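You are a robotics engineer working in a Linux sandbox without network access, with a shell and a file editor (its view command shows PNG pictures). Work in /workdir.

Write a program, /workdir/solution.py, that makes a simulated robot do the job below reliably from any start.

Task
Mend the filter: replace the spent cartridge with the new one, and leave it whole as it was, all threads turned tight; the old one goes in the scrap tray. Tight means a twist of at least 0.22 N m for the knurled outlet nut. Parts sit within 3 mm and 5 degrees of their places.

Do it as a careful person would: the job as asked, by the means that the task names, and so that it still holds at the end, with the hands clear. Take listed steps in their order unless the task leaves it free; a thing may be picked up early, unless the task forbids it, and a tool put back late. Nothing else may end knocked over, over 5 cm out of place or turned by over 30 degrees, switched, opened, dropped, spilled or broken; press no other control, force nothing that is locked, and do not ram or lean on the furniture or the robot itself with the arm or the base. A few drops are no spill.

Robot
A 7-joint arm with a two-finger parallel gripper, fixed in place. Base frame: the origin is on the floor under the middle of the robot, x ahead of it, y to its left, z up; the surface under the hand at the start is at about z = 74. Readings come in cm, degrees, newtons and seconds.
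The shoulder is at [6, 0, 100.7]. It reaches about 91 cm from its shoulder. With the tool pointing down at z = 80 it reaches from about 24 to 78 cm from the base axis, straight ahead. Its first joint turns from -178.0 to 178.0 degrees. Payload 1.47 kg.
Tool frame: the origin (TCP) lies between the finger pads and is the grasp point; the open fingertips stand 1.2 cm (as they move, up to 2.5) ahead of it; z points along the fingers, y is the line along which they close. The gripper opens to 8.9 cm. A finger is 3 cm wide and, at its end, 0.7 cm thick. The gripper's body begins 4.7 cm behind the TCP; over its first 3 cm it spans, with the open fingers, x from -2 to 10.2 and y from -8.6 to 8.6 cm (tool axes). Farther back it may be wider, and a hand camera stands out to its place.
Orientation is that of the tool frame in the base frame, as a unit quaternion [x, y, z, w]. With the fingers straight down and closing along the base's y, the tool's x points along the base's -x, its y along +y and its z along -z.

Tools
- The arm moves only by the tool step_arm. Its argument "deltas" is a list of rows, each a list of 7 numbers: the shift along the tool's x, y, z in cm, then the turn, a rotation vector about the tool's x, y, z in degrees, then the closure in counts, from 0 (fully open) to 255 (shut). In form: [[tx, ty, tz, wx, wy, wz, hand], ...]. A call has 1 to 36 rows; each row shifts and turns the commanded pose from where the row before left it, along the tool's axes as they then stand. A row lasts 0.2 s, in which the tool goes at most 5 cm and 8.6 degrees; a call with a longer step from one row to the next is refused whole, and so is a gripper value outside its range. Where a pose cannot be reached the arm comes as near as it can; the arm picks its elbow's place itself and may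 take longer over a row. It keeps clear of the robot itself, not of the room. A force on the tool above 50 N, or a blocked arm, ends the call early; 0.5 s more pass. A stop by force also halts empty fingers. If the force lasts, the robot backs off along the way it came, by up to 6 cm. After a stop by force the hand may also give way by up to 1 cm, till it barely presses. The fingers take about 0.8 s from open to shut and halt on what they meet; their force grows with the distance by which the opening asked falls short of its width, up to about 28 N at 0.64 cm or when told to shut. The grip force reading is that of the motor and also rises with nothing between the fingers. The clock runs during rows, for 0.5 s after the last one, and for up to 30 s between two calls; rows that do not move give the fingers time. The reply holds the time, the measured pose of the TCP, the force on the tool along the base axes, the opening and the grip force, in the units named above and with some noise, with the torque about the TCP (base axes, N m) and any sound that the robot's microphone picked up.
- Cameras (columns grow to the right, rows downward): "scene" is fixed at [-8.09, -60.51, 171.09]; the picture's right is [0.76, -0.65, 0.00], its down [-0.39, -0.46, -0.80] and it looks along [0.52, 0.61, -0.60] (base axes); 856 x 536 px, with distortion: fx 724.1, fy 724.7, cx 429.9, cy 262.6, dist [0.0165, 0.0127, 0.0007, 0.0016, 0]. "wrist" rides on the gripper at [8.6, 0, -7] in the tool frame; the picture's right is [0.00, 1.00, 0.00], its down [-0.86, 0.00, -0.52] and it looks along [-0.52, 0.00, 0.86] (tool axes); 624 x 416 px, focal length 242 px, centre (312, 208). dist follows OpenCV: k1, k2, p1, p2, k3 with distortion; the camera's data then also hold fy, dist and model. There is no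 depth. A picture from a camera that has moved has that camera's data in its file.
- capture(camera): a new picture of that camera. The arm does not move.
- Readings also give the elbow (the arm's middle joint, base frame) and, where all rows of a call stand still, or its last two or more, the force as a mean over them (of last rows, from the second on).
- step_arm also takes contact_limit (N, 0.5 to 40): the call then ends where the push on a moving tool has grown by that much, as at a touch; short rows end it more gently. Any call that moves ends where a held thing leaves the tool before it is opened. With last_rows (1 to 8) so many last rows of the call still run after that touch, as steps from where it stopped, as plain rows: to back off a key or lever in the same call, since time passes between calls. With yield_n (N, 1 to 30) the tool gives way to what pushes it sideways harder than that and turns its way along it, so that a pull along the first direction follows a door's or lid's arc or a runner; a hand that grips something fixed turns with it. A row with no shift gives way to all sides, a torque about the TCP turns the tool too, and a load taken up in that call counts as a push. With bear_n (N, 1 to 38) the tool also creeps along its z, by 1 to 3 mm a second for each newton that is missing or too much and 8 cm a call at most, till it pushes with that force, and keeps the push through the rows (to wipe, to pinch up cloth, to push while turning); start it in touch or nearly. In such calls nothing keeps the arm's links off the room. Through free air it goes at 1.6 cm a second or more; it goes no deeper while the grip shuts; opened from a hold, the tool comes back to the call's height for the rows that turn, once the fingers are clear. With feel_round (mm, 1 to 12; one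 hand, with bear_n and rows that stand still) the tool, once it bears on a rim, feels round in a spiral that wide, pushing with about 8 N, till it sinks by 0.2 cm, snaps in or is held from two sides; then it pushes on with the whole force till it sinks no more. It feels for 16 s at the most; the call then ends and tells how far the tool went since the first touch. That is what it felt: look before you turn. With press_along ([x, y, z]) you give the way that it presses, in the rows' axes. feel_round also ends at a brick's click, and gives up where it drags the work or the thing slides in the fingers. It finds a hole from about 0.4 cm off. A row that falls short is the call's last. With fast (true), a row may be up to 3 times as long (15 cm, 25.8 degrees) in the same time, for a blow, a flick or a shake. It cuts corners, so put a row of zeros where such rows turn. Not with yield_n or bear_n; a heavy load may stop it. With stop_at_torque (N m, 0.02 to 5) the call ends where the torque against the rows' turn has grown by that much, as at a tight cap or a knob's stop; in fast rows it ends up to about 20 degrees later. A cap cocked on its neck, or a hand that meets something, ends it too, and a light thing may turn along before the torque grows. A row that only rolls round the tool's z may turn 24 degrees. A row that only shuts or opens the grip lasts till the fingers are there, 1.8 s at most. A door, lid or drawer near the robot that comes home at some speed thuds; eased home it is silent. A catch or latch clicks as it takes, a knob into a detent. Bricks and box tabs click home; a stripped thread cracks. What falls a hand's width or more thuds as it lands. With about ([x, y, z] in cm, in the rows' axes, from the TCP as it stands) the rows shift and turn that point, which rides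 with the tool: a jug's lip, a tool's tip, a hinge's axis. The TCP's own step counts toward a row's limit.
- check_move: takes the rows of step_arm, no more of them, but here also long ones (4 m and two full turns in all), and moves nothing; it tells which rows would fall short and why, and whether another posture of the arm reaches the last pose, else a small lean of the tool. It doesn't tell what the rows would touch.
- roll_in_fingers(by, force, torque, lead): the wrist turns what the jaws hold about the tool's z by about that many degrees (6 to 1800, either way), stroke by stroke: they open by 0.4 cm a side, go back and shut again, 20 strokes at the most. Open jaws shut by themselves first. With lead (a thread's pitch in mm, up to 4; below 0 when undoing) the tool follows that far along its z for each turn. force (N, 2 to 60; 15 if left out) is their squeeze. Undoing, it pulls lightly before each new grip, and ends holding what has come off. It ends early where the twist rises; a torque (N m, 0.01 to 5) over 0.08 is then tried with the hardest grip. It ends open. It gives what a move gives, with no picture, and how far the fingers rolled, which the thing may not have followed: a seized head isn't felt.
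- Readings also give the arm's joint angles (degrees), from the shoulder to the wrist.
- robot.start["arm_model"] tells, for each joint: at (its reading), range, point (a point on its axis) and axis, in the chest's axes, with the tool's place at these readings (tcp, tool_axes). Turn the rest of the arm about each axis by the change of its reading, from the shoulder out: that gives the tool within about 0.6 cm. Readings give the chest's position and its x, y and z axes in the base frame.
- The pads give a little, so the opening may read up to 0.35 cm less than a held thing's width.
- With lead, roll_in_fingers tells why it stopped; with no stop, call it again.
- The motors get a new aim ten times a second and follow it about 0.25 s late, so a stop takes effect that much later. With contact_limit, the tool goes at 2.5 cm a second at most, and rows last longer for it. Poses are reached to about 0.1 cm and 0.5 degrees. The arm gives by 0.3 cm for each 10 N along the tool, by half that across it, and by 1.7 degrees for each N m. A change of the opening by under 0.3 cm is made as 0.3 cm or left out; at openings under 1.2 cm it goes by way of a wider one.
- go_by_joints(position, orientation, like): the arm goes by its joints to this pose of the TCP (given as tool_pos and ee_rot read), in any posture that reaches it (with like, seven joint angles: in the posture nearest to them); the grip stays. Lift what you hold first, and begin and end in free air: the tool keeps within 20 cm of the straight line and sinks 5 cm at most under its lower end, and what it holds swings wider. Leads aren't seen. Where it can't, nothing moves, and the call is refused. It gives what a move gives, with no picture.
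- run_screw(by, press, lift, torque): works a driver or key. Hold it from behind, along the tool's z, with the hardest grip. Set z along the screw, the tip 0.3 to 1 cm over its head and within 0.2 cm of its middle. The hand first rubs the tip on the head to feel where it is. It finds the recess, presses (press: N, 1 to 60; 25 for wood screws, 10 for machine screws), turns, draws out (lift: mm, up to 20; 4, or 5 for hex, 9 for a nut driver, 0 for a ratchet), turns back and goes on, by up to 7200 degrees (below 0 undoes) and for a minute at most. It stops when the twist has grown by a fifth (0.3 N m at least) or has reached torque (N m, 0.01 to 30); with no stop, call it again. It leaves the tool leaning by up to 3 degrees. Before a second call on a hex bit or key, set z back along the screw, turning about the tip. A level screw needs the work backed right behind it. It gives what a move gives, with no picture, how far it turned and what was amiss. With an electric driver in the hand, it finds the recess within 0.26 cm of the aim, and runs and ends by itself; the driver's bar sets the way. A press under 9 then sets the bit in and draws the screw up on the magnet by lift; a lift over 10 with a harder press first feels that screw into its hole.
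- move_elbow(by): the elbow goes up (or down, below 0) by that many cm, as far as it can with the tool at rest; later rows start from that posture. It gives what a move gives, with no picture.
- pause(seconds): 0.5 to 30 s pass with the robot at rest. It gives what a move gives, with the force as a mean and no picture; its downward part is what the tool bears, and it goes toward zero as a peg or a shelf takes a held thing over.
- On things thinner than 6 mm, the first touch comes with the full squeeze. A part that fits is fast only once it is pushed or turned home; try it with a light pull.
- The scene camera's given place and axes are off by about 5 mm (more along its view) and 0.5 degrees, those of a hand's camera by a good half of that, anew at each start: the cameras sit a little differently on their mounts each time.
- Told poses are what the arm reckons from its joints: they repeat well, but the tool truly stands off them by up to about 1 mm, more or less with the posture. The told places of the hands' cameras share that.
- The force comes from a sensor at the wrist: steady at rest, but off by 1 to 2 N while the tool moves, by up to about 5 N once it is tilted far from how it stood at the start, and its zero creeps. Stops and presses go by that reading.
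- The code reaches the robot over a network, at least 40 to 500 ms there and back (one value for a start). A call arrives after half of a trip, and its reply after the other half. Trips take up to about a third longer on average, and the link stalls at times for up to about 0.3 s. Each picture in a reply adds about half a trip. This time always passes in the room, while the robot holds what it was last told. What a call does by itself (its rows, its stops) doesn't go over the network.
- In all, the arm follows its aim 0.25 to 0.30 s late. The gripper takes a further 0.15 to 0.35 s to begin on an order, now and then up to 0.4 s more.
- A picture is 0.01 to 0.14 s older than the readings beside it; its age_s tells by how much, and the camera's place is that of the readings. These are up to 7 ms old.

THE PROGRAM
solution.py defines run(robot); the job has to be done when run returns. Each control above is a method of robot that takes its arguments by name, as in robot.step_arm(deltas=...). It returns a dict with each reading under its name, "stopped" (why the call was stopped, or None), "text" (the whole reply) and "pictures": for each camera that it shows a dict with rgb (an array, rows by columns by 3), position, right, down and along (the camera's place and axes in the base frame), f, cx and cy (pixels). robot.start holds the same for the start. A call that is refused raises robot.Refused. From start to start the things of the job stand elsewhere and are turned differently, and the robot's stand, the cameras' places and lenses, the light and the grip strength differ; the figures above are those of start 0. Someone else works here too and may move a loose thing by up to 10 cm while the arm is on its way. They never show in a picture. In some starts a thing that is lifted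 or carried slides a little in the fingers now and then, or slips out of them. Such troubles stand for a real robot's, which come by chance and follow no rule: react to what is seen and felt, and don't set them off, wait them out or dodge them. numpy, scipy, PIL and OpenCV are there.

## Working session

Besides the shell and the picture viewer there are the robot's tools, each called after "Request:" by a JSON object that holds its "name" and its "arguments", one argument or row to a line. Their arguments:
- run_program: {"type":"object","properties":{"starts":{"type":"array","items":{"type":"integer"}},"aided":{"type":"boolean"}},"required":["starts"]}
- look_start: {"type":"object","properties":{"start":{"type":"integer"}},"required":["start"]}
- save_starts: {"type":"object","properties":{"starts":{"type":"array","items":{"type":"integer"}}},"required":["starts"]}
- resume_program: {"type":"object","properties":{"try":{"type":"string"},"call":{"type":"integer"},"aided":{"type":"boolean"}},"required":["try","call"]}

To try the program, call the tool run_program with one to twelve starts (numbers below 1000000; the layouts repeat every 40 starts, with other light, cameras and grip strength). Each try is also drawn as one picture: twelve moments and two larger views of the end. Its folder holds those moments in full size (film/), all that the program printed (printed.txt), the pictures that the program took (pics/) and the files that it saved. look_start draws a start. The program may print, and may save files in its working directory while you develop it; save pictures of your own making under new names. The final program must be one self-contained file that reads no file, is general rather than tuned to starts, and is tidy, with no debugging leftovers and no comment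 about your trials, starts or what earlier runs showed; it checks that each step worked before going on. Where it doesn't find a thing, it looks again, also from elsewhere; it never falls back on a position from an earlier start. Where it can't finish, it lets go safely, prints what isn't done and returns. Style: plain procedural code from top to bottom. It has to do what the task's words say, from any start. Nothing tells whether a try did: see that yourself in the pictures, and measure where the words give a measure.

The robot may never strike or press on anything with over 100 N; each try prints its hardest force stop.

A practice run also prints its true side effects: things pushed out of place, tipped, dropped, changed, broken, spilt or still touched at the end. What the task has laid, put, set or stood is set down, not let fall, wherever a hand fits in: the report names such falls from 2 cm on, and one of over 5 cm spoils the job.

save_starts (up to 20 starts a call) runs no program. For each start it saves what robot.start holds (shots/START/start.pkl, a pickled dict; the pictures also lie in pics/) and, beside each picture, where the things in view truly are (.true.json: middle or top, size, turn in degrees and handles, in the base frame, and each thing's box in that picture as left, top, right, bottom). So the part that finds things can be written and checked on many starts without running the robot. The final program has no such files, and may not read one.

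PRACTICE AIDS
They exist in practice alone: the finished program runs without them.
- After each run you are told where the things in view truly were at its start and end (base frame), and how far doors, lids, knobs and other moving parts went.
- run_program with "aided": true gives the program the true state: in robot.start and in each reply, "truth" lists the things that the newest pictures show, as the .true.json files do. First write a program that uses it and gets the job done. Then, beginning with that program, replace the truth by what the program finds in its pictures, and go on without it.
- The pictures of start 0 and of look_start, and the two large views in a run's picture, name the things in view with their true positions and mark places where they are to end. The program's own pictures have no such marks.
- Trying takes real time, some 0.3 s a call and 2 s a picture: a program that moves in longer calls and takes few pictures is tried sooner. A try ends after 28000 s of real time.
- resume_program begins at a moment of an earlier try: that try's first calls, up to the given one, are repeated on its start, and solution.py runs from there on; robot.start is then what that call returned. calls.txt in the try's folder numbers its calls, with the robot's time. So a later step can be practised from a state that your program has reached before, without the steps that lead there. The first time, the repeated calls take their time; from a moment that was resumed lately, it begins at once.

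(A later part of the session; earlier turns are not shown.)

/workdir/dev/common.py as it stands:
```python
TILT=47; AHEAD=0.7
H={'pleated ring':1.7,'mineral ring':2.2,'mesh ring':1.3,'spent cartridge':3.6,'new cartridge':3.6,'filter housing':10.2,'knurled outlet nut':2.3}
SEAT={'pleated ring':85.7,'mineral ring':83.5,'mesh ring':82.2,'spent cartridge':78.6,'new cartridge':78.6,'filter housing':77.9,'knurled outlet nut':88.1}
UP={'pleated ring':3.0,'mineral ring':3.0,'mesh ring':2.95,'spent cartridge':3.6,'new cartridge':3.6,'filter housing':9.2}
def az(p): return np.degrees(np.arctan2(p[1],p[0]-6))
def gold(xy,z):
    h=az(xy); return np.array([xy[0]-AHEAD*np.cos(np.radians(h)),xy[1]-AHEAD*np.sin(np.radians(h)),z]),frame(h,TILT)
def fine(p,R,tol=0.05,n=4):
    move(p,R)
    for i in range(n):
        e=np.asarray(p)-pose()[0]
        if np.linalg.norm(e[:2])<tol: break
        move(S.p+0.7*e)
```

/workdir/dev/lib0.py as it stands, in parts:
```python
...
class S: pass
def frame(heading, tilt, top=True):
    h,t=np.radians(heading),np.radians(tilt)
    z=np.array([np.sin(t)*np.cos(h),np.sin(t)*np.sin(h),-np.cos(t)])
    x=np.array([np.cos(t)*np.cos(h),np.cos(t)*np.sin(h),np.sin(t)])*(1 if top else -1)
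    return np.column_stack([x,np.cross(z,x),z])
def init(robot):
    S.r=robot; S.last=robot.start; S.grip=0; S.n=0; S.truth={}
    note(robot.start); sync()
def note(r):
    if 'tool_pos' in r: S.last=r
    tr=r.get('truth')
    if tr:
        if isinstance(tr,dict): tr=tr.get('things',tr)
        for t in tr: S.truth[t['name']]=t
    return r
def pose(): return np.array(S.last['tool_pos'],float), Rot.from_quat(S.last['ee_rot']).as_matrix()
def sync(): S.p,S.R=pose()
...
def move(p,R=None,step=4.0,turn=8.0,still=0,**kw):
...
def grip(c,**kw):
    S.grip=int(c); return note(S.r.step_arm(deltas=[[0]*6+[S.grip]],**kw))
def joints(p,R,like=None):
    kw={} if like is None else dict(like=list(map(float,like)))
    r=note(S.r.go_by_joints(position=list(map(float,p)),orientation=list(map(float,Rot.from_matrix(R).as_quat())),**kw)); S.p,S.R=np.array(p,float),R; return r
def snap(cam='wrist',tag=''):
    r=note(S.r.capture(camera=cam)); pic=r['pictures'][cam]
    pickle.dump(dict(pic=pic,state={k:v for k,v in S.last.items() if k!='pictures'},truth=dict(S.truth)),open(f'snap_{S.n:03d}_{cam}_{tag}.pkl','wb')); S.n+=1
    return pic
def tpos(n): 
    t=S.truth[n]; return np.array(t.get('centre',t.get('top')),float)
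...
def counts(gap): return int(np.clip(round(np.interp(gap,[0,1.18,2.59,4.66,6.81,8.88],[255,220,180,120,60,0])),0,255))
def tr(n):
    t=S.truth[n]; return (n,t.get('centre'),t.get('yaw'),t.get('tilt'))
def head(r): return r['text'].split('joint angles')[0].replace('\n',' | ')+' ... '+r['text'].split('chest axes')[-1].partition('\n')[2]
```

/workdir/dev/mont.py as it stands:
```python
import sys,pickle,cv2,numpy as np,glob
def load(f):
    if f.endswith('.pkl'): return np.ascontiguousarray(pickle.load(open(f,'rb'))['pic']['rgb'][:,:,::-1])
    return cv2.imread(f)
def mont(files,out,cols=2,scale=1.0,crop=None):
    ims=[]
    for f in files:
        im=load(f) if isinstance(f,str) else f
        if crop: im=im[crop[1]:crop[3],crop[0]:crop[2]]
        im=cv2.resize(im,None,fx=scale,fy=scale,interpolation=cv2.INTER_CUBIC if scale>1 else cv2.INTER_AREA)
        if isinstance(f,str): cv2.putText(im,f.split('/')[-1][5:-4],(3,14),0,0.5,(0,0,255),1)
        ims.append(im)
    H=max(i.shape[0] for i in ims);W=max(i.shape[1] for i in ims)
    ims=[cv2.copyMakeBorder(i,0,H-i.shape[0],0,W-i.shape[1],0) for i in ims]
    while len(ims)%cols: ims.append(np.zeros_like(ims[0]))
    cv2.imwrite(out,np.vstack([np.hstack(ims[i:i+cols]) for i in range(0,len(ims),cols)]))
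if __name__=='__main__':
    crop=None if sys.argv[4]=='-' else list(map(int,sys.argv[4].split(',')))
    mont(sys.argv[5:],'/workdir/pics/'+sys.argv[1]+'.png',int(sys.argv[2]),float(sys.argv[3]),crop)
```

```bash
cd /workdir/dev; cat > e7.py <<'E'
NUT='knurled outlet nut'
UP.update({'spent cartridge':3.2,'new cartridge':3.2,'filter housing':8.0})
W=lambda n: 5.5 if 'housing' in n else 3.5 if n==NUT else 4.1
CAM=np.array([8.6,0,-7.])
def hold(n):
    S.grip=counts(W(n)-0.3); note(S.r.step_arm(deltas=[[0]*6+[S.grip]]*4))
def held(): return S.last['finger_force']>6
def look(xy,z,tag,tilt=47):
    R=frame(az(xy),tilt); move(np.array([*xy,z])-R@CAM,R); snap(tag=tag)
def run(robot):
    init(robot); rng=np.random.default_rng(int(abs(S.p[0])*100))
    F=tpos('filter housing')[:2]; h=az(F); u=np.array([np.cos(np.radians(h)),np.sin(np.radians(h))]); v=np.array([-u[1],u[0]])
    new=tpos('new cartridge')[:2]; tray=tpos('scrap tray')[:2]
    joints(*gold(F-12*u,104),like=[h,0,0,135,0,-5,0]); snap(tag='survey0'); snap('scene')
    look(F,112,'filterhigh'); look(F,106,'filterlow')
    print(robot.check_move(deltas=[[0,0,60,0,0,0,0]])['text']); print(robot.check_move(deltas=[[0,0,-2,0,0,0,0]]))
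    move([*F,96],frame(h,0)); S.grip=counts(5.5)
    for a in (90,0,-90):
        move([*F,93.6],frame(h+a,0)); snap(tag='cal%d'%a)
    move([*F,93.6],frame(h,0)); fine([*F,90.8],S.R)
    for i in range(5):
        r=note(robot.roll_in_fingers(by=-1800,force=20,torque=0.8,lead=-1.5))
        if r['finger_force']>5: break
    print(head(r)); sync(); hold(NUT); move(S.p+[0,0,3],step=1); snap(tag='nutheld')
    spots=[]
    for a,b in ((18,0),(14,13),(14,-13),(26,12),(26,-12),(10,26),(22,25),(22,-25),(28,0),(10,-26)):
        p=F-a*u+b*v
        if np.linalg.norm(p-new)>10 and np.linalg.norm(p-tray)>13: spots.append(p)
    joints([*(F-10*u),100],frame(h,0,True),like=[h,0,0,100,0,70,0]); snap(tag='nutheld2')
    def drop(n,P):
        move([*P,S.p[2]],frame(az(P)+rng.uniform(-50,50),np.degrees(np.arccos(-S.R[2,2])))); 
        t=np.degrees(np.arccos(-S.R[2,2])); k=rng.choice([0,1,1]); hh=np.degrees(np.arctan2(-S.R[0,1],S.R[1,1]))
        hh=np.degrees(np.arctan2(S.R[1,0],S.R[0,0]))
        move([*P,rng.uniform(86,90)],frame(hh,(t if k==0 else 55 if n==NUT else -25))); grip(0); move([*P,99]); 
    def record(n):
        S.grip=0; look(F-16*u,115,'survey_'+n[:5],40); snap('scene'); P=tpos(n)[:2]; print(tr(n))
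        if 38<np.hypot(P[0]-6,P[1])<78:
            low=105 if np.linalg.norm(P-F)<16 or np.linalg.norm(P-tpos('filter housing')[:2])<25 else 97
            look(P,106,'mid_'+n[:5]); look(P,low,'near_'+n[:5]); look(P,106,'side_'+n[:5],30)
    drop(NUT,spots[0]); record(NUT)
    for i,n in enumerate(['filter housing','pleated ring','mineral ring','mesh ring','spent cartridge']):
        S.grip=counts(W(n)+1.6); move(*gold(F,96)); move(*gold(F,93)); snap(tag='rod_'+n[:5])
        fine(*gold(F,SEAT[n]+UP[n])); hold(n); snap(tag='grip_'+n[:5]); f0=S.last['finger_force']
        r=move(*gold(F,SEAT[n]+UP[n]+0.6),step=0.2,contact_limit=30); print(n,'grip',f0,S.last['finger_gap'],'pull',r['force'],r['stopped'])
        move(*gold(F,90.4+UP[n]),step=1.5); snap(tag='up_'+n[:5]); print('  ',held(),pose()[0]-tpos(n),S.last['force'],S.last['joint angles'])
        if held(): move(S.p+[0,0,2]); drop(n,spots[(i+1)%len(spots)])
        move([*S.p[:2],99]); record(n)
    move(*gold(F,96)); move(*gold(F,93)); snap(tag='rod_bare')
    move(*gold(F-12*u,92)); move(gold(F-12*u,88)[0],frame(h,65)); snap(tag='rod_side')
E
cat lib0.py common.py e7.py > ../solution.py
```

```text
(no output)
```

Request:
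{"name": "run_program", "arguments": {
  "starts": [0,11,14,15,25,34,42,59],
  "aided": true
}}

```text
start 0: the program ran to its end; ended at 422 s after 162 calls; force stops 0; side effects: filter spent was dropped, not set down; picture: runs/010_start0/film.png
truly, at the start (base frame, cm): new cartridge middle [59.2, 47.5, 75.8], turned 4.0 degrees; mesh ring middle [66.0, 19.0, 82.8], turned -90.0 degrees; mineral ring middle [66.0, 19.0, 84.6], turned -90.0 degrees; pleated ring middle [66.0, 19.0, 86.5], turned -90.0 degrees; filter housing middle [66.0, 19.0, 83.0], turned -90.0 degrees; knurled outlet nut middle [66.0, 19.0, 89.3], turned -90.0 degrees; spent cartridge middle [66.0, 19.0, 80.4], turned -90.0 degrees; scrap tray top [70.1, -9.9, 74.4], turned -115.0 degrees
truly, at the end (base frame, cm): new cartridge middle [59.2, 47.5, 75.8], turned 4.0 degrees; mesh ring middle [46.5, -1.8, 74.6], turned -118.0 degrees; mineral ring middle [43.5, 0.1, 75.8], turned -103.0 degrees; pleated ring middle [42.5, 2.1, 77.0], turned -82.0 degrees; knurled outlet nut middle [40.9, 4.8, 75.6], turned 86.0 degrees; spent cartridge middle [54.2, 40.7, 75.8], turned -38.0 degrees; scrap tray top [70.1, -9.9, 74.4], turned -115.0 degrees; scrap tray middle [70.1, -9.9, 75.5], turned -115.0 degrees; shower filter leaflet middle [89.8, 25.5, 87.3], turned -94.0 degrees
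name': 'mesh ring', 'centre': [66.0, 19.0, 82.8], 'size': [4.1, 4.1, 1.3], 'yaw': -90.0, 'tilt': 0, 'foot_top_z': [82.2, 83.5]}, {'name': 'mineral ring', 'centre': [66.0, 19.0, 84.6], 'size': [4.1, 4.1, 2.2], 'yaw': -90.0, 'tilt': 0, 'foot_top_z': [83.5, 85.7]}, {'name': 'pleated ring', 'centre': [66.0, 19.0, 86.5], 'size': [4.1, 4.1, 1.7], 'yaw': -90.0, 'tilt': 0, 'foot_top_z': [85.7, 87.4]}, {'name': 'filter housing', 'centre': [66.0, 19.0, 83.0], 'size': [5.5, 5.5, 10.2], 'yaw': -90.0, 'tilt': 0, 'foot_top_z': [77.9, 88.1]}, {'name': 'knurled outlet nut', 'centre': [66.0, 19.0, 89.3], 'size': [3.5, 3.5, 2.3], 'yaw': -90.0, 'tilt': 0, 'foot_top_z': [88.1, 90.4]}, {'name': 'spent cartridge', 'centre': [66.0, 19.0, 80.4], 'size': [4.1, 4.1, 3.6], 'yaw': -90.0, 'tilt': 0, 'foot_top_z': [78.6, 82.2]}, {'name': 'scrap tray', 'top': [70.1, -9.9, 74.4], 'size': [13.4, 10.4], 'yaw': -115.0}, {'name': 'shower filter leaflet', 'centre': [89.8, 25.5, 87.3], 'size': [42.0, 19.3, 26.5], 'yaw': -94.0, 'tilt': 0, 'foot_top_z': [74.0, 100.5]}, {'name': 'scrap tray', 'centre': [70.1, -9.9, 75.5], 'size': [14.0, 11.0, 3.0], 'yaw': -115.0, 'tilt': 0, 'foot_top_z': [74.0, 77.0]}], 'pictures': {}}
t: 223.5 | tool_pos: [65.93, 18.97, 92.51] | ee_rot: [-0.076, 0.997, 0.002, -0.002] | force: [0.7, -0.7, -0.7] | moment: [0.1, 0.11, -0.01] | finger_gap: 3.19 | finger_force: 27.5 |  ... fingers rolled: -720.0
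strokes: 5
stopped: it has come off its thread and is still held
('knurled outlet nut', [66.0, 19.0, 90.1], 76.0, 0)
filter housing grip 16.3 5.45 pull [0.5, -0.7, -1.0] None
   False [-0.6  -0.19 12.11] [0.6, -0.7, 0.0] [14.5, 12.7, 0.7, 128.1, -13.2, -8.0, 11.3]
('filter housing', [66.0, 19.0, 83.0], -97.0, 0)
pleated ring grip 27.3 5.47 pull [0.2, -0.4, -0.8] None
   False [-0.4  -0.3   7.27] [0.3, -0.5, 0.6] [19.6, 14.7, -5.8, 128.1, -19.8, -10.7, 18.2]
('pleated ring', [65.9, 19.1, 86.5], -91.0, 0)
mineral ring grip 27.9 5.47 pull [0.7, -0.4, -0.9] None
   True [-0.75 -0.14  8.81] [0.9, -0.5, -1.5] [20.2, 15.4, -9.3, 126.3, -37.0, -10.6, 33.9]
('mineral ring', [66.1, 19.0, 84.6], -93.0, 0)
mesh ring grip 17.9 4.01 pull [0.0, -0.4, -0.9] None
   True [-0.71 -0.35  2.25] [0.2, -0.3, -0.7] [16.7, 15.0, 3.2, 128.7, 12.3, -11.0, -11.2]
('mesh ring', [46.5, -1.8, 74.6], -118.0, 0)
spent cartridge grip 17.7 4.01 pull [0.4, -0.5, -0.7] None
   True [-0.71 -0.27  1.31] [0.5, -0.2, -0.7] [18.2, 15.9, 8.5, 122.4, 58.5, -9.4, -53.9]
('spent cartridge', [54.2, 40.7, 75.8], -38.0, 0)

start 11: the program ran to its end; ended at 368 s after 171 calls; force stops 9, the hardest at 80 N; side effects: none; picture: runs/010_start11/film.png
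truly, at the start (base frame, cm): new cartridge middle [62.1, -24.1, 75.8], turned -170.0 degrees; mesh ring middle [63.6, -36.8, 82.8], turned -135.0 degrees; mineral ring middle [63.6, -36.8, 84.6], turned -135.0 degrees; pleated ring middle [63.6, -36.8, 86.5], turned -135.0 degrees; filter housing middle [63.6, -36.8, 83.0], turned -135.0 degrees; knurled outlet nut middle [63.6, -36.8, 89.3], turned -135.0 degrees; spent cartridge middle [63.6, -36.8, 80.4], turned -135.0 degrees; scrap tray top [46.9, -49.7, 74.4], turned -123.0 degrees
truly, at the end (base frame, cm): new cartridge middle [62.1, -24.1, 75.8], turned -170.0 degrees; mesh ring middle [63.7, -36.8, 82.8], turned -135.0 degrees; mineral ring middle [63.7, -36.8, 84.6], turned -135.0 degrees; pleated ring middle [63.7, -36.8, 86.5], turned -135.0 degrees; filter housing middle [63.6, -36.8, 83.0], turned -66.0 degrees; knurled outlet nut middle [63.6, -36.8, 89.7], turned 38.0 degrees; spent cartridge middle [63.7, -36.8, 80.4], turned -135.0 degrees; scrap tray top [46.9, -49.7, 74.4], turned -123.0 degrees; scrap tray middle [46.9, -49.7, 75.5], turned -123.0 degrees; shower filter leaflet middle [77.3, -63.7, 87.3], turned -131.0 degrees
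 [63.6, -36.8, 82.8], 'size': [4.1, 4.1, 1.3], 'yaw': -135.0, 'tilt': 0, 'foot_top_z': [82.2, 83.5]}, {'name': 'mineral ring', 'centre': [63.6, -36.8, 84.6], 'size': [4.1, 4.1, 2.2], 'yaw': -135.0, 'tilt': 0, 'foot_top_z': [83.5, 85.7]}, {'name': 'pleated ring', 'centre': [63.6, -36.8, 86.5], 'size': [4.1, 4.1, 1.7], 'yaw': -135.0, 'tilt': 0, 'foot_top_z': [85.7, 87.4]}, {'name': 'filter housing', 'centre': [63.6, -36.8, 83.0], 'size': [5.5, 5.5, 10.2], 'yaw': -135.0, 'tilt': 0, 'foot_top_z': [77.9, 88.1]}, {'name': 'knurled outlet nut', 'centre': [63.6, -36.8, 89.3], 'size': [3.5, 3.5, 2.3], 'yaw': -135.0, 'tilt': 0, 'foot_top_z': [88.1, 90.4]}, {'name': 'spent cartridge', 'centre': [63.6, -36.8, 80.4], 'size': [4.1, 4.1, 3.6], 'yaw': -135.0, 'tilt': 0, 'foot_top_z': [78.6, 82.2]}, {'name': 'scrap tray', 'top': [46.9, -49.7, 74.4], 'size': [13.4, 10.4], 'yaw': -123.0}, {'name': 'scrap tray', 'centre': [46.9, -49.7, 75.5], 'size': [14.0, 11.0, 3.0], 'yaw': -123.0, 'tilt': 0, 'foot_top_z': [74.0, 77.0]}, {'name': 'shower filter leaflet', 'centre': [77.3, -63.7, 87.3], 'size': [42.0, 19.3, 26.5], 'yaw': -131.0, 'tilt': 0, 'foot_top_z': [74.0, 100.5]}], 'pictures': {}}
t: 215.1 | tool_pos: [63.59, -36.82, 92.5] | ee_rot: [0.433, 0.901, 0.0, 0.006] | force: [-0.2, 0.1, -0.7] | moment: [0.01, -0.03, 0.0] | finger_gap: 3.2 | finger_force: 27.6 |  ... fingers rolled: -720.0
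strokes: 5
stopped: it has come off its thread and is still held
('knurled outlet nut', [63.6, -36.8, 90.1], 16.0, 0)
filter housing grip 16.2 5.34 pull [-0.4, 0.4, -1.6] None
   False [-0.68  0.4  11.75] [-0.3, 0.1, -0.4] [-16.7, 22.8, -11.2, 112.1, 46.7, -1.6, -39.6]
('filter housing', [63.7, -36.8, 83.0], -132.0, 0)
pleated ring grip 27.9 5.38 pull [-0.2, 0.8, -4.9] None
   True [-0.72  0.38  2.72] [1.5, -1.8, -6.0] [-22.5, 28.6, -3.9, 109.9, 54.2, -3.7, -48.2]
('pleated ring', [63.7, -36.8, 86.5], -135.0, 0)
mineral ring grip 27.7 5.42 pull [-0.2, 0.0, -2.5] None
   True [-0.7   0.36  2.55] [2.8, -2.4, -4.9] [-29.4, 30.5, 2.4, 111.9, 38.4, -7.1, -35.6]
('mineral ring', [63.7, -36.8, 84.6], -135.0, 0)
mesh ring grip 27.7 5.38 pull [2.6, 1.0, -4.0] None
   True [-0.71  0.25  3.3 ] [0.9, 0.5, 0.0] [110.2, -39.5, -144.0, 102.7, -100.5, 10.0, 79.7]
('mesh ring', [63.7, -36.8, 82.8], -135.0, 0)
spent cartridge grip 27.9 5.5 pull [-7.8, 4.4, 12.9] None
   True [-0.6   0.32  4.3 ] [-4.1, 2.2, 3.8] [95.7, -52.4, -123.5, 104.0, -114.3, 23.5, 79.1]
('spent cartridge', [63.7, -36.8, 80.4], -135.0, 0)

start 14: the program ran to its end; ended at 376 s after 167 calls; force stops 0; side effects: filter spent was dropped, not set down; picture: runs/010_start14/film.png
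truly, at the start (base frame, cm): new cartridge middle [76.2, 26.3, 75.8], turned -7.0 degrees; mesh ring middle [71.0, 14.0, 82.8], turned -90.0 degrees; mineral ring middle [71.0, 14.0, 84.6], turned -90.0 degrees; pleated ring middle [71.0, 14.0, 86.5], turned -90.0 degrees; filter housing middle [71.0, 14.0, 83.0], turned -90.0 degrees; knurled outlet nut middle [71.0, 14.0, 89.3], turned -90.0 degrees; spent cartridge middle [71.0, 14.0, 80.4], turned -90.0 degrees; scrap tray top [63.4, -15.2, 74.4], turned -114.0 degrees
truly, at the end (base frame, cm): 
e': 'mesh ring', 'centre': [71.0, 14.0, 82.8], 'size': [4.1, 4.1, 1.3], 'yaw': -90.0, 'tilt': 0, 'foot_top_z': [82.2, 83.5]}, {'name': 'mineral ring', 'centre': [71.0, 14.0, 84.6], 'size': [4.1, 4.1, 2.2], 'yaw': -90.0, 'tilt': 0, 'foot_top_z': [83.5, 85.7]}, {'name': 'pleated ring', 'centre': [71.0, 14.0, 86.5], 'size': [4.1, 4.1, 1.7], 'yaw': -90.0, 'tilt': 0, 'foot_top_z': [85.7, 87.4]}, {'name': 'filter housing', 'centre': [71.0, 14.0, 83.0], 'size': [5.5, 5.5, 10.2], 'yaw': -90.0, 'tilt': 0, 'foot_top_z': [77.9, 88.1]}, {'name': 'knurled outlet nut', 'centre': [71.0, 14.0, 89.3], 'size': [3.5, 3.5, 2.3], 'yaw': -90.0, 'tilt': 0, 'foot_top_z': [88.1, 90.4]}, {'name': 'spent cartridge', 'centre': [71.0, 14.0, 80.4], 'size': [4.1, 4.1, 3.6], 'yaw': -90.0, 'tilt': 0, 'foot_top_z': [78.6, 82.2]}, {'name': 'scrap tray', 'top': [63.4, -15.2, 74.4], 'size': [13.4, 10.4], 'yaw': -114.0}, {'name': 'shower filter leaflet', 'centre': [93.4, 0.1, 87.3], 'size': [42.0, 19.3, 26.5], 'yaw': -98.0, 'tilt': 0, 'foot_top_z': [74.0, 100.5]}, {'name': 'scrap tray', 'centre': [63.4, -15.2, 75.5], 'size': [14.0, 11.0, 3.0], 'yaw': -114.0, 'tilt': 0, 'foot_top_z': [74.0, 77.0]}], 'pictures': {}}
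t: 219.7 | tool_pos: [70.96, 14.08, 92.73] | ee_rot: [-0.032, 0.999, -0.004, -0.001] | force: [0.3, 0.4, 0.2] | moment: [-0.06, 0.05, 0.0] | finger_gap: 3.19 | finger_force: 28.1 |  ... fingers rolled: -720.0
strokes: 5
stopped: it has come off its thread and is still held
('knurled outlet nut', [71.0, 14.0, 90.1], 71.0, 0)
filter housing grip 16.6 5.4 pull [0.8, 0.2, -1.5] None
   True [-0.63 -0.14  2.92] [0.7, -0.1, -1.5] [-11.6, 16.2, 20.5, 116.5, -37.7, 1.7, 30.8]
('filter housing', [53.8, 24.2, 76.7], -87.0, 90)
pleated ring grip 18.9 3.96 pull [0.8, 0.0, -1.1] None
   True [-0.68 -0.09  2.13] [0.8, 0.3, -1.2] [12.3, 20.0, 0.6, 120.8, 4.8, -7.7, -4.7]
('pleated ring', [59.1, -1.1, 76.1], -136.0, 90)
mineral ring grip 18.8 3.96 pull [0.5, 0.5, -1.1] None
   True [-0.7  -0.14  1.92] [0.6, 0.1, -1.4] [139.6, -33.3, -126.6, 110.2, -92.0, 14.9, 69.9]
('mineral ring', [44.0, 20.8, 75.1], -43.0, 0)
mesh ring grip 17.7 3.96 pull [0.4, 0.1, -1.2] None
   True [-0.82 -0.17  2.13] [1.4, 0.2, -1.0] [145.0, -30.2, -134.0, 110.0, -88.9, 10.3, 69.8]
('mesh ring', [43.7, -2.9, 74.6], -109.0, 0)
spent cartridge grip 18.3 4.0 pull [0.8, -0.1, -1.0] None
   True [-0.74 -0.13  1.3 ] [0.4, 0.5, -1.2] [142.8, -31.1, -131.1, 110.2, -88.5, 11.8, 68.2]
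('spent cartridge', [55.4, 37.1, 89.5], -59.0, 50)

start 15: the program ran to its end; ended at 450 s after 185 calls; force stops 0; side effects: none; picture: runs/010_start15/film.png
truly, at the start (base frame, cm): new cartridge middle [69.0, 41.1, 75.8], turned 47.0 degrees; mesh ring middle [71.0, 14.0, 82.8], turned -90.0 degrees; mineral ring middle [71.0, 14.0, 84.6], turned -90.0 degrees; pleated ring middle [71.0, 14.0, 86.5], turned -90.0 degrees; filter housing middle [71.0, 14.0, 83.0], turned -90.0 degrees; knurled outlet nut middle [71.0, 14.0, 89.3], turned -90.0 degrees; spent cartridge middle [71.0, 14.0, 80.4], turned -90.0 degrees; scrap tray top [69.3, -7.5, 74.4], turned -115.0 degrees
truly, at the end (base frame, cm): new cartridge middle [69.0, 41.1, 75.8], turned 47.0 degrees; mesh ring middle [54.3, 37.4, 74.6], turned -98.0 degrees; mineral ring middle [49.1, -2.8, 75.1], turned -86.0 degrees; pleated ring middle [43.6, 20.8, 74.8], turned 108.0 degrees; filter housing middle [56.6, 25.8, 76.7], turned -98.0 degrees; knurled outlet nut middle [71.8, 26.2, 75.1], turned -162.0 degrees; spent cartridge middle [71.0, 14.1, 80.4], turned -91.0 degrees; scrap tray top [69.3, -7.5, 74.4], turned -115.0 degrees
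, {'name': 'mesh ring', 'centre': [71.0, 14.0, 82.8], 'size': [4.1, 4.1, 1.3], 'yaw': -90.0, 'tilt': 0, 'foot_top_z': [82.2, 83.5]}, {'name': 'mineral ring', 'centre': [71.0, 14.0, 84.6], 'size': [4.1, 4.1, 2.2], 'yaw': -90.0, 'tilt': 0, 'foot_top_z': [83.5, 85.7]}, {'name': 'pleated ring', 'centre': [71.0, 14.0, 86.5], 'size': [4.1, 4.1, 1.7], 'yaw': -90.0, 'tilt': 0, 'foot_top_z': [85.7, 87.4]}, {'name': 'filter housing', 'centre': [71.0, 14.0, 83.0], 'size': [5.5, 5.5, 10.2], 'yaw': -90.0, 'tilt': 0, 'foot_top_z': [77.9, 88.1]}, {'name': 'knurled outlet nut', 'centre': [71.0, 14.0, 89.3], 'size': [3.5, 3.5, 2.3], 'yaw': -90.0, 'tilt': 0, 'foot_top_z': [88.1, 90.4]}, {'name': 'spent cartridge', 'centre': [71.0, 14.0, 80.4], 'size': [4.1, 4.1, 3.6], 'yaw': -90.0, 'tilt': 0, 'foot_top_z': [78.6, 82.2]}, {'name': 'scrap tray', 'top': [69.3, -7.5, 74.4], 'size': [13.4, 10.4], 'yaw': -115.0}, {'name': 'shower filter leaflet', 'centre': [87.6, 25.2, 87.3], 'size': [42.0, 19.3, 26.5], 'yaw': -91.0, 'tilt': 0, 'foot_top_z': [74.0, 100.5]}, {'name': 'scrap tray', 'centre': [69.3, -7.5, 75.5], 'size': [14.0, 11.0, 3.0], 'yaw': -115.0, 'tilt': 0, 'foot_top_z': [74.0, 77.0]}], 'pictures': {}}
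t: 221.7 | tool_pos: [71.01, 13.99, 92.24] | ee_rot: [-0.021, 1.0, 0.005, 0.0] | force: [-0.1, 0.4, 0.0] | moment: [-0.03, -0.03, 0.01] | finger_gap: 3.19 | finger_force: 27.4 |  ... fingers rolled: -720.0
strokes: 5
stopped: it has come off its thread and is still held
('knurled outlet nut', [71.0, 14.0, 90.1], 70.0, 0)
filter housing grip 16.8 5.4 pull [-0.1, 0.4, -0.6] None
   True [-0.66 -0.11  2.99] [0.0, 0.8, -0.5] [40.8, 17.1, -25.5, 115.6, 43.7, 2.9, -35.5]
('filter housing', [56.6, 25.8, 76.7], -98.0, 90)
pleated ring grip 18.1 3.95 pull [-0.1, 0.8, 0.7] None
   True [-0.7  -0.12  2.25] [-0.1, 0.6, 0.7] [12.1, 20.2, -1.0, 120.5, -6.9, -7.7, 6.3]
('pleated ring', [43.6, 20.8, 74.8], 108.0, 180)
mineral ring grip 18.3 3.95 pull [-3.3, 0.1, -0.9] None
   True [-0.71 -0.2   1.99] [-0.1, 0.9, 0.3] [-39.4, 32.9, 52.1, 109.9, -90.6, 14.0, 68.6]
('mineral ring', [49.1, -2.8, 75.1], -86.0, 0)
mesh ring grip 18.8 3.95 pull [-3.4, 0.6, -0.5] None
   True [-0.61 -0.07  2.35] [0.0, 0.7, 0.6] [-127.2, -47.9, 109.9, 98.0, -85.1, -42.0, 109.7]
('mesh ring', [54.3, 37.4, 74.6], -98.0, 0)
spent cartridge grip 0.1 3.8 pull [-0.2, 0.9, 0.9] None
   False [-50.62  -3.85  60.16] [-0.2, 1.1, 0.8] [52.4, -81.0, 11.8, 134.4, -49.1, 61.5, 47.9]
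('spent cartridge', [71.0, 14.1, 80.4], -91.0, 0)

start 25: the program ran to its end; ended at 395 s after 174 calls; force stops 0; side effects: filter spent was dropped, not set down; picture: runs/010_start25/film.png
truly, at the start (base frame, cm): new cartridge middle [72.0, 13.1, 75.8], turned -129.0 degrees; mesh ring middle [66.0, -21.0, 82.8], turned -90.0 degrees; mineral ring middle [66.0, -21.0, 84.6], turned -90.0 degrees; pleated ring middle [66.0, -21.0, 86.5], turned -90.0 degrees; filter housing middle [66.0, -21.0, 83.0], turned -90.0 degrees; knurled outlet nut middle [66.0, -21.0, 89.3], turned -90.0 degrees; spent cartridge middle [66.0, -21.0, 80.4], turned -90.0 degrees; scrap tray top [56.4, -46.7, 74.4], turned -68.0 degrees
truly, at the end (base frame, cm): 
.6]}, {'name': 'mesh ring', 'centre': [66.0, -21.0, 82.8], 'size': [4.1, 4.1, 1.3], 'yaw': -90.0, 'tilt': 0, 'foot_top_z': [82.2, 83.5]}, {'name': 'mineral ring', 'centre': [66.0, -21.0, 84.6], 'size': [4.1, 4.1, 2.2], 'yaw': -90.0, 'tilt': 0, 'foot_top_z': [83.5, 85.7]}, {'name': 'pleated ring', 'centre': [66.0, -21.0, 86.5], 'size': [4.1, 4.1, 1.7], 'yaw': -90.0, 'tilt': 0, 'foot_top_z': [85.7, 87.4]}, {'name': 'filter housing', 'centre': [66.0, -21.0, 83.0], 'size': [5.5, 5.5, 10.2], 'yaw': -90.0, 'tilt': 0, 'foot_top_z': [77.9, 88.1]}, {'name': 'knurled outlet nut', 'centre': [66.0, -21.0, 89.3], 'size': [3.5, 3.5, 2.3], 'yaw': -90.0, 'tilt': 0, 'foot_top_z': [88.1, 90.4]}, {'name': 'spent cartridge', 'centre': [66.0, -21.0, 80.4], 'size': [4.1, 4.1, 3.6], 'yaw': -90.0, 'tilt': 0, 'foot_top_z': [78.6, 82.2]}, {'name': 'scrap tray', 'top': [56.4, -46.7, 74.4], 'size': [13.4, 10.4], 'yaw': -68.0}, {'name': 'shower filter leaflet', 'centre': [90.4, -31.9, 87.3], 'size': [42.0, 19.3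, 26.5], 'yaw': -87.0, 'tilt': 0, 'foot_top_z': [74.0, 100.5]}, {'name': 'scrap tray', 'centre': [56.4, -46.7, 75.5], 'size': [14.0, 11.0, 3.0], 'yaw': -68.0, 'tilt': 0, 'foot_top_z': [74.0, 77.0]}], 'pictures': {}}
t: 222.5 | tool_pos: [66.02, -21.01, 92.18] | ee_rot: [0.249, 0.969, 0.004, 0.005] | force: [0.3, 0.2, 0.2] | moment: [-0.03, 0.04, 0.0] | finger_gap: 3.2 | finger_force: 27.7 |  ... fingers rolled: -720.0
strokes: 5
stopped: it has come off its thread and is still held
('knurled outlet nut', [66.0, -21.0, 90.1], 84.0, 0)
filter housing grip 16.8 5.48 pull [0.8, 0.1, 0.3] None
   True [-0.65  0.22  3.  ] [0.8, 0.0, 0.3] [-14.7, 9.6, -3.6, 125.6, 7.4, -2.1, -6.3]
('filter housing', [57.4, -3.9, 79.1], -80.0, 0)
pleated ring grip 17.9 4.04 pull [-1.9, 1.0, 0.1] None
   True [-0.72  0.28  2.19] [0.8, 0.1, 1.3] [-19.5, 16.5, 7.2, 124.0, 40.8, -9.6, -37.3]
('pleated ring', [46.8, -28.4, 86.1], -94.0, 73)
mineral ring grip 18.0 4.04 pull [-1.6, 1.7, 0.4] None
   True [-0.65  0.12  8.83] [0.8, 0.1, 0.8] [-18.9, 16.1, -5.4, 125.7, -27.7, -9.8, 24.9]
('mineral ring', [66.1, -21.0, 84.6], -89.0, 0)
mesh ring grip 18.1 4.0 pull [-2.4, 0.4, 0.2] None
   True [-0.59  0.21 10.57] [1.2, -0.4, 1.3] [-35.7, 18.4, 7.7, 116.0, -81.4, -5.3, 73.4]
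('mesh ring', [66.1, -21.0, 82.8], -89.0, 0)
spent cartridge grip 18.1 4.04 pull [-1.4, 0.9, 0.2] None
   True [-0.56  0.29 13.2 ] [0.8, -0.3, 0.8] [-19.2, 16.3, 6.9, 124.2, 39.7, -9.7, -36.2]
('spent cartridge', [66.1, -21.0, 80.4], -89.0, 0)

start 34: the program ran to its end; ended at 397 s after 173 calls; force stops 0; side effects: none; picture: runs/010_start34/film.png
truly, at the start (base frame, cm): new cartridge middle [67.5, 17.6, 75.8], turned 2.0 degrees; mesh ring middle [71.0, 4.0, 82.8], turned -90.0 degrees; mineral ring middle [71.0, 4.0, 84.6], turned -90.0 degrees; pleated ring middle [71.0, 4.0, 86.5], turned -90.0 degrees; filter housing middle [71.0, 4.0, 83.0], turned -90.0 degrees; knurled outlet nut middle [71.0, 4.0, 89.3], turned -90.0 degrees; spent cartridge middle [71.0, 4.0, 80.4], turned -90.0 degrees; scrap tray top [62.0, -24.9, 74.4], turned -70.0 degrees
truly, at the end (base frame, cm): new cartridge middle [67.5, 17.6, 75.8], turned 2.0 degrees; mesh ring middle [34.8, -8.4, 74.6], turned -174.0 degrees; pleated ring middle [53.2, -12.9, 74.8], turned -73.0 degrees; filter housing middle [43.7, 46.2, 76.7], turned -72.0 degrees; knurled outlet nut middle [54.5, -0.9, 75.1], turned -171.0 degrees; spent cartridge middle [55.2, 26.5, 75.8], turned -49.0 degrees; scrap tray top [62.0, -24.9, 74.4], turned -70.0 degrees; scrap tray middle [62.0, -24.9, 75.5], turned -70.0 degrees; shower filter leaflet middle [98.0, -2.7, 87.3], turned -83.0 degrees
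ing', 'centre': [71.0, 4.0, 82.8], 'size': [4.1, 4.1, 1.3], 'yaw': -90.0, 'tilt': 0, 'foot_top_z': [82.2, 83.5]}, {'name': 'mineral ring', 'centre': [71.0, 4.0, 84.6], 'size': [4.1, 4.1, 2.2], 'yaw': -90.0, 'tilt': 0, 'foot_top_z': [83.5, 85.7]}, {'name': 'pleated ring', 'centre': [71.0, 4.0, 86.5], 'size': [4.1, 4.1, 1.7], 'yaw': -90.0, 'tilt': 0, 'foot_top_z': [85.7, 87.4]}, {'name': 'filter housing', 'centre': [71.0, 4.0, 83.0], 'size': [5.5, 5.5, 10.2], 'yaw': -90.0, 'tilt': 0, 'foot_top_z': [77.9, 88.1]}, {'name': 'knurled outlet nut', 'centre': [71.0, 4.0, 89.3], 'size': [3.5, 3.5, 2.3], 'yaw': -90.0, 'tilt': 0, 'foot_top_z': [88.1, 90.4]}, {'name': 'spent cartridge', 'centre': [71.0, 4.0, 80.4], 'size': [4.1, 4.1, 3.6], 'yaw': -90.0, 'tilt': 0, 'foot_top_z': [78.6, 82.2]}, {'name': 'scrap tray', 'top': [62.0, -24.9, 74.4], 'size': [13.4, 10.4], 'yaw': -70.0}, {'name': 'shower filter leaflet', 'centre': [98.0, -2.7, 87.3], 'size': [42.0, 19.3, 26.5], 'yaw': -83.0, 'tilt': 0, 'foot_top_z': [74.0, 100.5]}, {'name': 'scrap tray', 'centre': [62.0, -24.9, 75.5], 'size': [14.0, 11.0, 3.0], 'yaw': -70.0, 'tilt': 0, 'foot_top_z': [74.0, 77.0]}], 'pictures': {}}
t: 218.9 | tool_pos: [71.03, 4.07, 92.35] | ee_rot: [0.046, 0.999, -0.004, 0.0] | force: [-0.1, 0.2, 0.2] | moment: [-0.03, 0.0, 0.01] | finger_gap: 3.45 | finger_force: 27.5 |  ... fingers rolled: -720.0
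strokes: 5
stopped: it has come off its thread and is still held
('knurled outlet nut', [54.5, -0.9, 75.1], -171.0, 0)
filter housing grip 16.5 5.48 pull [0.0, 0.1, -0.6] None
   True [-0.71 -0.13  2.88] [-0.2, 0.1, 0.0] [-29.9, 15.3, 29.7, 118.3, -48.0, 2.6, 39.3]
('filter housing', [43.7, 46.2, 76.7], -72.0, 90)
pleated ring grip 18.2 4.09 pull [-0.2, 0.1, 0.6] None
   True [-0.73 -0.1   2.13] [-0.2, 0.4, 0.3] [39.2, 34.7, -56.8, 104.0, -91.6, -30.1, 104.1]
('pleated ring', [53.2, -12.9, 74.8], -73.0, 0)
mineral ring grip 18.7 4.15 pull [-11.9, -10.1, 6.3] None
   True [-0.43 -0.19  1.62] [-0.1, -0.1, 0.3] [115.9, -46.7, -110.2, 115.3, -141.5, 21.2, 108.1]
('mineral ring', [47.6, 15.2, 75.1], -97.0, 0)
mesh ring grip 17.6 4.09 pull [-8.9, -11.3, 3.8] None
   True [-0.49 -0.37  2.32] [1.2, -1.5, 1.5] [112.5, -54.5, -105.1, 116.8, -138.7, 26.4, 98.4]
('mesh ring', [34.8, -8.4, 74.6], -174.0, 180)
spent cartridge grip 16.9 4.09 pull [-12.7, -14.3, 3.8] None
   True [-0.6  -0.35  2.61] [4.6, -0.6, -0.5] [112.7, -53.7, -105.5, 116.6, -139.4, 26.1, 99.7]
('spent cartridge', [55.2, 26.5, 75.8], -49.0, 0)

start 42: the program ran to its end; ended at 379 s after 172 calls; force stops 0; side effects: none; picture: runs/010_start42/film.png
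truly, at the start (base frame, cm): new cartridge middle [57.7, 30.1, 75.8], turned 140.0 degrees; mesh ring middle [66.0, 9.0, 82.8], turned -90.0 degrees; mineral ring middle [66.0, 9.0, 84.6], turned -90.0 degrees; pleated ring middle [66.0, 9.0, 86.5], turned -90.0 degrees; filter housing middle [66.0, 9.0, 83.0], turned -90.0 degrees; knurled outlet nut middle [66.0, 9.0, 89.3], turned -90.0 degrees; spent cartridge middle [66.0, 9.0, 80.4], turned -90.0 degrees; scrap tray top [55.7, -16.3, 74.4], turned -85.0 degrees; scrap tray middle [55.7, -16.3, 75.5], turned -85.0 degrees
truly, at the end (base frame, cm): 
7.6]}, {'name': 'mesh ring', 'centre': [66.0, 9.0, 82.8], 'size': [4.1, 4.1, 1.3], 'yaw': -90.0, 'tilt': 0, 'foot_top_z': [82.2, 83.5]}, {'name': 'mineral ring', 'centre': [66.0, 9.0, 84.6], 'size': [4.1, 4.1, 2.2], 'yaw': -90.0, 'tilt': 0, 'foot_top_z': [83.5, 85.7]}, {'name': 'pleated ring', 'centre': [66.0, 9.0, 86.5], 'size': [4.1, 4.1, 1.7], 'yaw': -90.0, 'tilt': 0, 'foot_top_z': [85.7, 87.4]}, {'name': 'filter housing', 'centre': [66.0, 9.0, 83.0], 'size': [5.5, 5.5, 10.2], 'yaw': -90.0, 'tilt': 0, 'foot_top_z': [77.9, 88.1]}, {'name': 'knurled outlet nut', 'centre': [66.0, 9.0, 89.3], 'size': [3.5, 3.5, 2.3], 'yaw': -90.0, 'tilt': 0, 'foot_top_z': [88.1, 90.4]}, {'name': 'spent cartridge', 'centre': [66.0, 9.0, 80.4], 'size': [4.1, 4.1, 3.6], 'yaw': -90.0, 'tilt': 0, 'foot_top_z': [78.6, 82.2]}, {'name': 'scrap tray', 'top': [55.7, -16.3, 74.4], 'size': [13.4, 10.4], 'yaw': -85.0}, {'name': 'shower filter leaflet', 'centre': [88.3, 15.8, 87.3], 'size': [42.0, 19.3, 26.5], 'yaw': -85.0, 'tilt': 0, 'foot_top_z': [74.0, 100.5]}, {'name': 'scrap tray', 'centre': [55.7, -16.3, 75.5], 'size': [14.0, 11.0, 3.0], 'yaw': -85.0, 'tilt': 0, 'foot_top_z': [74.0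, 77.0]}], 'pictures': {}}
t: 218.9 | tool_pos: [66.0, 9.02, 92.37] | ee_rot: [0.011, 1.0, -0.001, 0.005] | force: [0.3, 0.5, -0.3] | moment: [-0.07, 0.04, -0.01] | finger_gap: 3.2 | finger_force: 27.8 |  ... fingers rolled: -720.0
strokes: 5
stopped: it has come off its thread and is still held
('knurled outlet nut', [66.0, 9.0, 90.1], 66.0, 0)
filter housing grip 16.8 5.4 pull [1.0, -0.3, -1.8] None
   True [-0.76  0.    2.98] [0.8, 0.4, -2.0] [-17.3, 5.6, 22.1, 131.0, -26.1, -3.3, 22.0]
('filter housing', [51.2, 19.5, 79.1], -97.0, 0)
pleated ring grip 18.5 4.05 pull [-2.9, -0.9, 0.2] None
   True [-0.85 -0.13  2.1 ] [1.0, -0.3, -1.0] [4.3, 11.5, 6.6, 133.7, 11.4, -12.5, -10.5]
('pleated ring', [36.8, 17.5, 85.4], -111.0, 72)
mineral ring grip 17.9 4.05 pull [-1.0, -0.5, -1.5] None
   True [-0.7  -0.18  8.79] [0.7, -0.2, -1.4] [-17.0, 17.1, 39.3, 121.8, 78.8, -16.6, -77.8]
('mineral ring', [66.1, 9.1, 84.6], -90.0, 0)
mesh ring grip 18.1 4.05 pull [-1.2, -0.4, -1.2] None
   True [-0.64 -0.16 10.5 ] [1.2, -0.2, -1.0] [11.4, 15.3, 7.5, 114.8, 110.0, -9.2, -105.0]
('mesh ring', [66.1, 9.1, 82.8], -90.0, 0)
spent cartridge grip 18.2 4.05 pull [-3.5, -1.4, -3.0] None
   True [-0.55 -0.22 13.08] [0.8, -0.5, -1.7] [-31.1, 23.7, 56.6, 118.3, 84.6, -23.8, -89.2]
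('spent cartridge', [66.1, 9.1, 80.4], -90.0, 0)

start 59: the program ran to its end; ended at 413 s after 174 calls; force stops 1, the hardest at 77 N; side effects: filter nut on the floor; filter spent was dropped, not set down; picture: runs/010_start59/film.png
truly, at the start (base frame, cm): new cartridge middle [67.1, 32.7, 75.8], turned 86.0 degrees; mesh ring middle [66.0, 19.0, 82.8], turned -90.0 degrees; mineral ring middle [66.0, 19.0, 84.6], turned -90.0 degrees; pleated ring middle [66.0, 19.0, 86.5], turned -90.0 degrees; filter housing middle [66.0, 19.0, 83.0], turned -90.0 degrees; knurled outlet nut middle [66.0, 19.0, 89.3], turned -90.0 degrees; spent cartridge middle [66.0, 19.0, 80.4], turned -90.0 degrees; scrap tray top [57.0, 5.0, 74.4], turned -115.0 degrees; scrap tray middle [57.0, 5.0, 75.5], turned -115.0 degrees
truly, at the end (base frame, cm): new cartridge middle [67.1, 32.7, 75.8], turned 86.0 degrees; mesh ring middle [48.8, -5.9, 76.1], turned -133.0 degrees; mineral ring middle [52.6, 37.6, 75.1], turned 170.0 degrees; pleated ring middle [52.6, 37.8, 77.0], turned -133.0 degrees; filter housing middle [39.8, 0.4, 79.1], turned -91.0 degrees; spent cartridge middle [51.2, -8.9, 75.8], turned 169.0 degrees; scrap tray top [57.2, 5.0, 74.4], turned -115.0 degrees; scrap tray middle [57.2, 5.0, 75.5], turned -115.0 degrees; shower filter leaflet middle [89.3, 13.0, 87.3], turned -96.0 degrees
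ntre': [66.0, 19.0, 84.6], 'size': [4.1, 4.1, 2.2], 'yaw': -90.0, 'tilt': 0, 'foot_top_z': [83.5, 85.7]}, {'name': 'pleated ring', 'centre': [66.0, 19.0, 86.5], 'size': [4.1, 4.1, 1.7], 'yaw': -90.0, 'tilt': 0, 'foot_top_z': [85.7, 87.4]}, {'name': 'filter housing', 'centre': [66.0, 19.0, 83.0], 'size': [5.5, 5.5, 10.2], 'yaw': -90.0, 'tilt': 0, 'foot_top_z': [77.9, 88.1]}, {'name': 'knurled outlet nut', 'centre': [66.0, 19.0, 89.3], 'size': [3.5, 3.5, 2.3], 'yaw': -90.0, 'tilt': 0, 'foot_top_z': [88.1, 90.4]}, {'name': 'spent cartridge', 'centre': [66.0, 19.0, 80.4], 'size': [4.1, 4.1, 3.6], 'yaw': -90.0, 'tilt': 0, 'foot_top_z': [78.6, 82.2]}, {'name': 'scrap tray', 'top': [57.0, 5.0, 74.4], 'size': [13.4, 10.4], 'yaw': -115.0}, {'name': 'scrap tray', 'centre': [57.0, 5.0, 75.5], 'size': [14.0, 11.0, 3.0], 'yaw': -115.0, 'tilt': 0, 'foot_top_z': [74.0, 77.0]}, {'name': 'shower filter leaflet', 'centre': [89.3, 13.0, 87.3], 'size': [42.0, 19.3, 26.5], 'yaw': -96.0, 'tilt': 0, 'foot_top_z': [74.0, 100.5]}], 'pictures': {}}
t: 222.1 | tool_pos: [66.04, 18.99, 92.35] | ee_rot: [-0.078, 0.997, -0.001, 0.0] | force: [-0.2, -0.3, -0.6] | moment: [0.04, -0.04, -0.01] | finger_gap: 3.21 | finger_force: 27.6 |  ... fingers rolled: -540.0
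strokes: 4
stopped: it has come off its thread and is still held
('knurled outlet nut', [66.0, 19.0, 90.1], 76.0, 0)
filter housing grip 16.5 5.43 pull [-1.3, 0.4, -1.2] None
   False [-0.67 -0.09 12.99] [-1.2, 0.5, -0.3] [18.7, 11.5, -0.2, 128.3, 5.3, -6.9, -4.6]
('filter housing', [66.0, 19.0, 83.0], -83.0, 0)
pleated ring grip 28.2 5.4 pull [-1.2, 0.3, -1.1] None
   True [-0.8  -0.23  6.9 ] [-1.2, 0.2, -1.5] [19.2, 14.7, -2.5, 129.1, -4.1, -10.9, 4.1]
('pleated ring', [66.1, 19.0, 86.5], -51.0, 0)
mineral ring grip 18.5 3.97 pull [-8.1, -1.0, -7.0] None
   True [-1.14 -0.41  0.33] [-1.3, 0.6, -1.0] [-119.7, -36.8, 114.0, 107.1, -91.5, -34.4, 106.4]
('mineral ring', [52.6, 37.6, 75.1], 170.0, 0)
mesh ring grip 17.2 3.97 pull [-0.1, -0.4, 0.9] stopped in row 20: the force on the tool changed by as much as was asked; the commanded pose now lies on the row's line, as far along as the tool got
   False [-3.38  0.12  8.63] [-1.4, 1.1, 0.3] [-87.8, -89.2, 92.6, 137.8, -16.8, -49.6, 93.6]
('mesh ring', [66.0, 19.0, 82.8], -161.0, 0)
spent cartridge grip 18.2 4.05 pull [-0.9, 0.6, -0.7] None
   True [-0.71 -0.26  1.45] [-1.0, 0.5, -0.7] [-112.6, -48.1, 100.9, 110.0, -78.4, -45.8, 102.5]
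('spent cartridge', [51.2, -8.9, 75.8], 169.0, 0)
```

```bash
cd /workdir/dev
cd /workdir/runs/010_start34; head -c 400 printed.txt | head -3;  sed -n 1,6p printed.txt | cut -c1-330; ls snap* | tr '\n' ' ' | sed 's/snap_//g; s/.pkl//g; s/wrist_//g'; cd ..; python3 /workdir/dev/mont.py a 6 2.6 262,215,362,315 010_start{0,14,15,25,42,59}/snap_*cal0* 010_start{0,14,15,25,42,59}/snap_*filterlow* 010_start{0,14,15,25,42,59}/snap_*rod_filte* 010_start{0,14,34,25,42,59}/snap_*rod_bare*
```

```text
would fall short: row 1 (row 1: the arm is stretched; short by 30.0 cm and 0.0 degrees; no clear posture reaches the last pose from here)
{'stopped': None, 'text': 'every row is in reach', 'every row is in reach': '', 'truth': [{'name': 'new cartridge', 'centre': [67.5, 17.6, 75.8], 'size': [4.1, 4.1, 3.6], 'yaw': 2.0, 'tilt': 0, 'foot_top_z': [74.0, 77.6]}, {'name': 'mesh ring', 'centre': [71.0, would fall short: row 1 (row 1: the arm is stretched; short by 30.0 cm and 0.0 degrees; no clear posture reaches the last pose from here)
{'stopped': None, 'text': 'every row is in reach', 'every row is in reach': '', 'truth': [{'name': 'new cartridge', 'centre': [67.5, 17.6, 75.8], 'size': [4.1, 4.1, 3.6], 'yaw': 2.0, 'tilt': 0, 'foot_top_z': [74.0, 77.6]}, {'name': 'mesh ring', 'centre': [71.0, 4.0, 82.8], 'size': [4.1, 4.1, 1.3], 'yaw': -90.0, 'tilt': 0, 'foot_
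t: 218.9 | tool_pos: [71.03, 4.07, 92.35] | ee_rot: [0.046, 0.999, -0.004, 0.0] | force: [-0.1, 0.2, 0.2] | moment: [-0.03, 0.0, 0.01] | finger_gap: 3.45 | finger_force: 27.5 |  ... fingers rolled: -720.0
strokes: 5
stopped: it has come off its thread and is still held
('knurled outlet nut', [54.5, -0.9, 75.1], -171.0, 0)
000_survey0 001_scene_ 002_filterhigh 003_filterlow 004_cal90 005_cal0 006_cal-90 007_nutheld 008_nutheld2 009_survey_knurl 010_scene_ 011_mid_knurl 012_near_knurl 013_side_knurl 014_rod_filte 015_grip_filte 016_up_filte 017_survey_filte 018_scene_ 019_mid_filte 020_near_filte 021_side_filte 022_rod_pleat 023_grip_pleat 024_up_pleat 025_survey_pleat 026_scene_ 027_mid_pleat 028_near_pleat 029_side_pleat 030_rod_miner 031_grip_miner 032_up_miner 033_survey_miner 034_scene_ 035_mid_miner 036_near_miner 037_side_miner 038_rod_mesh  039_grip_mesh  040_up_mesh  041_survey_mesh  042_scene_ 043_rod_spent 044_grip_spent 045_up_spent 046_survey_spent 047_scene_ 048_mid_spent 049_near_spent 050_side_spent 051_rod_bare 052_rod_side 
```

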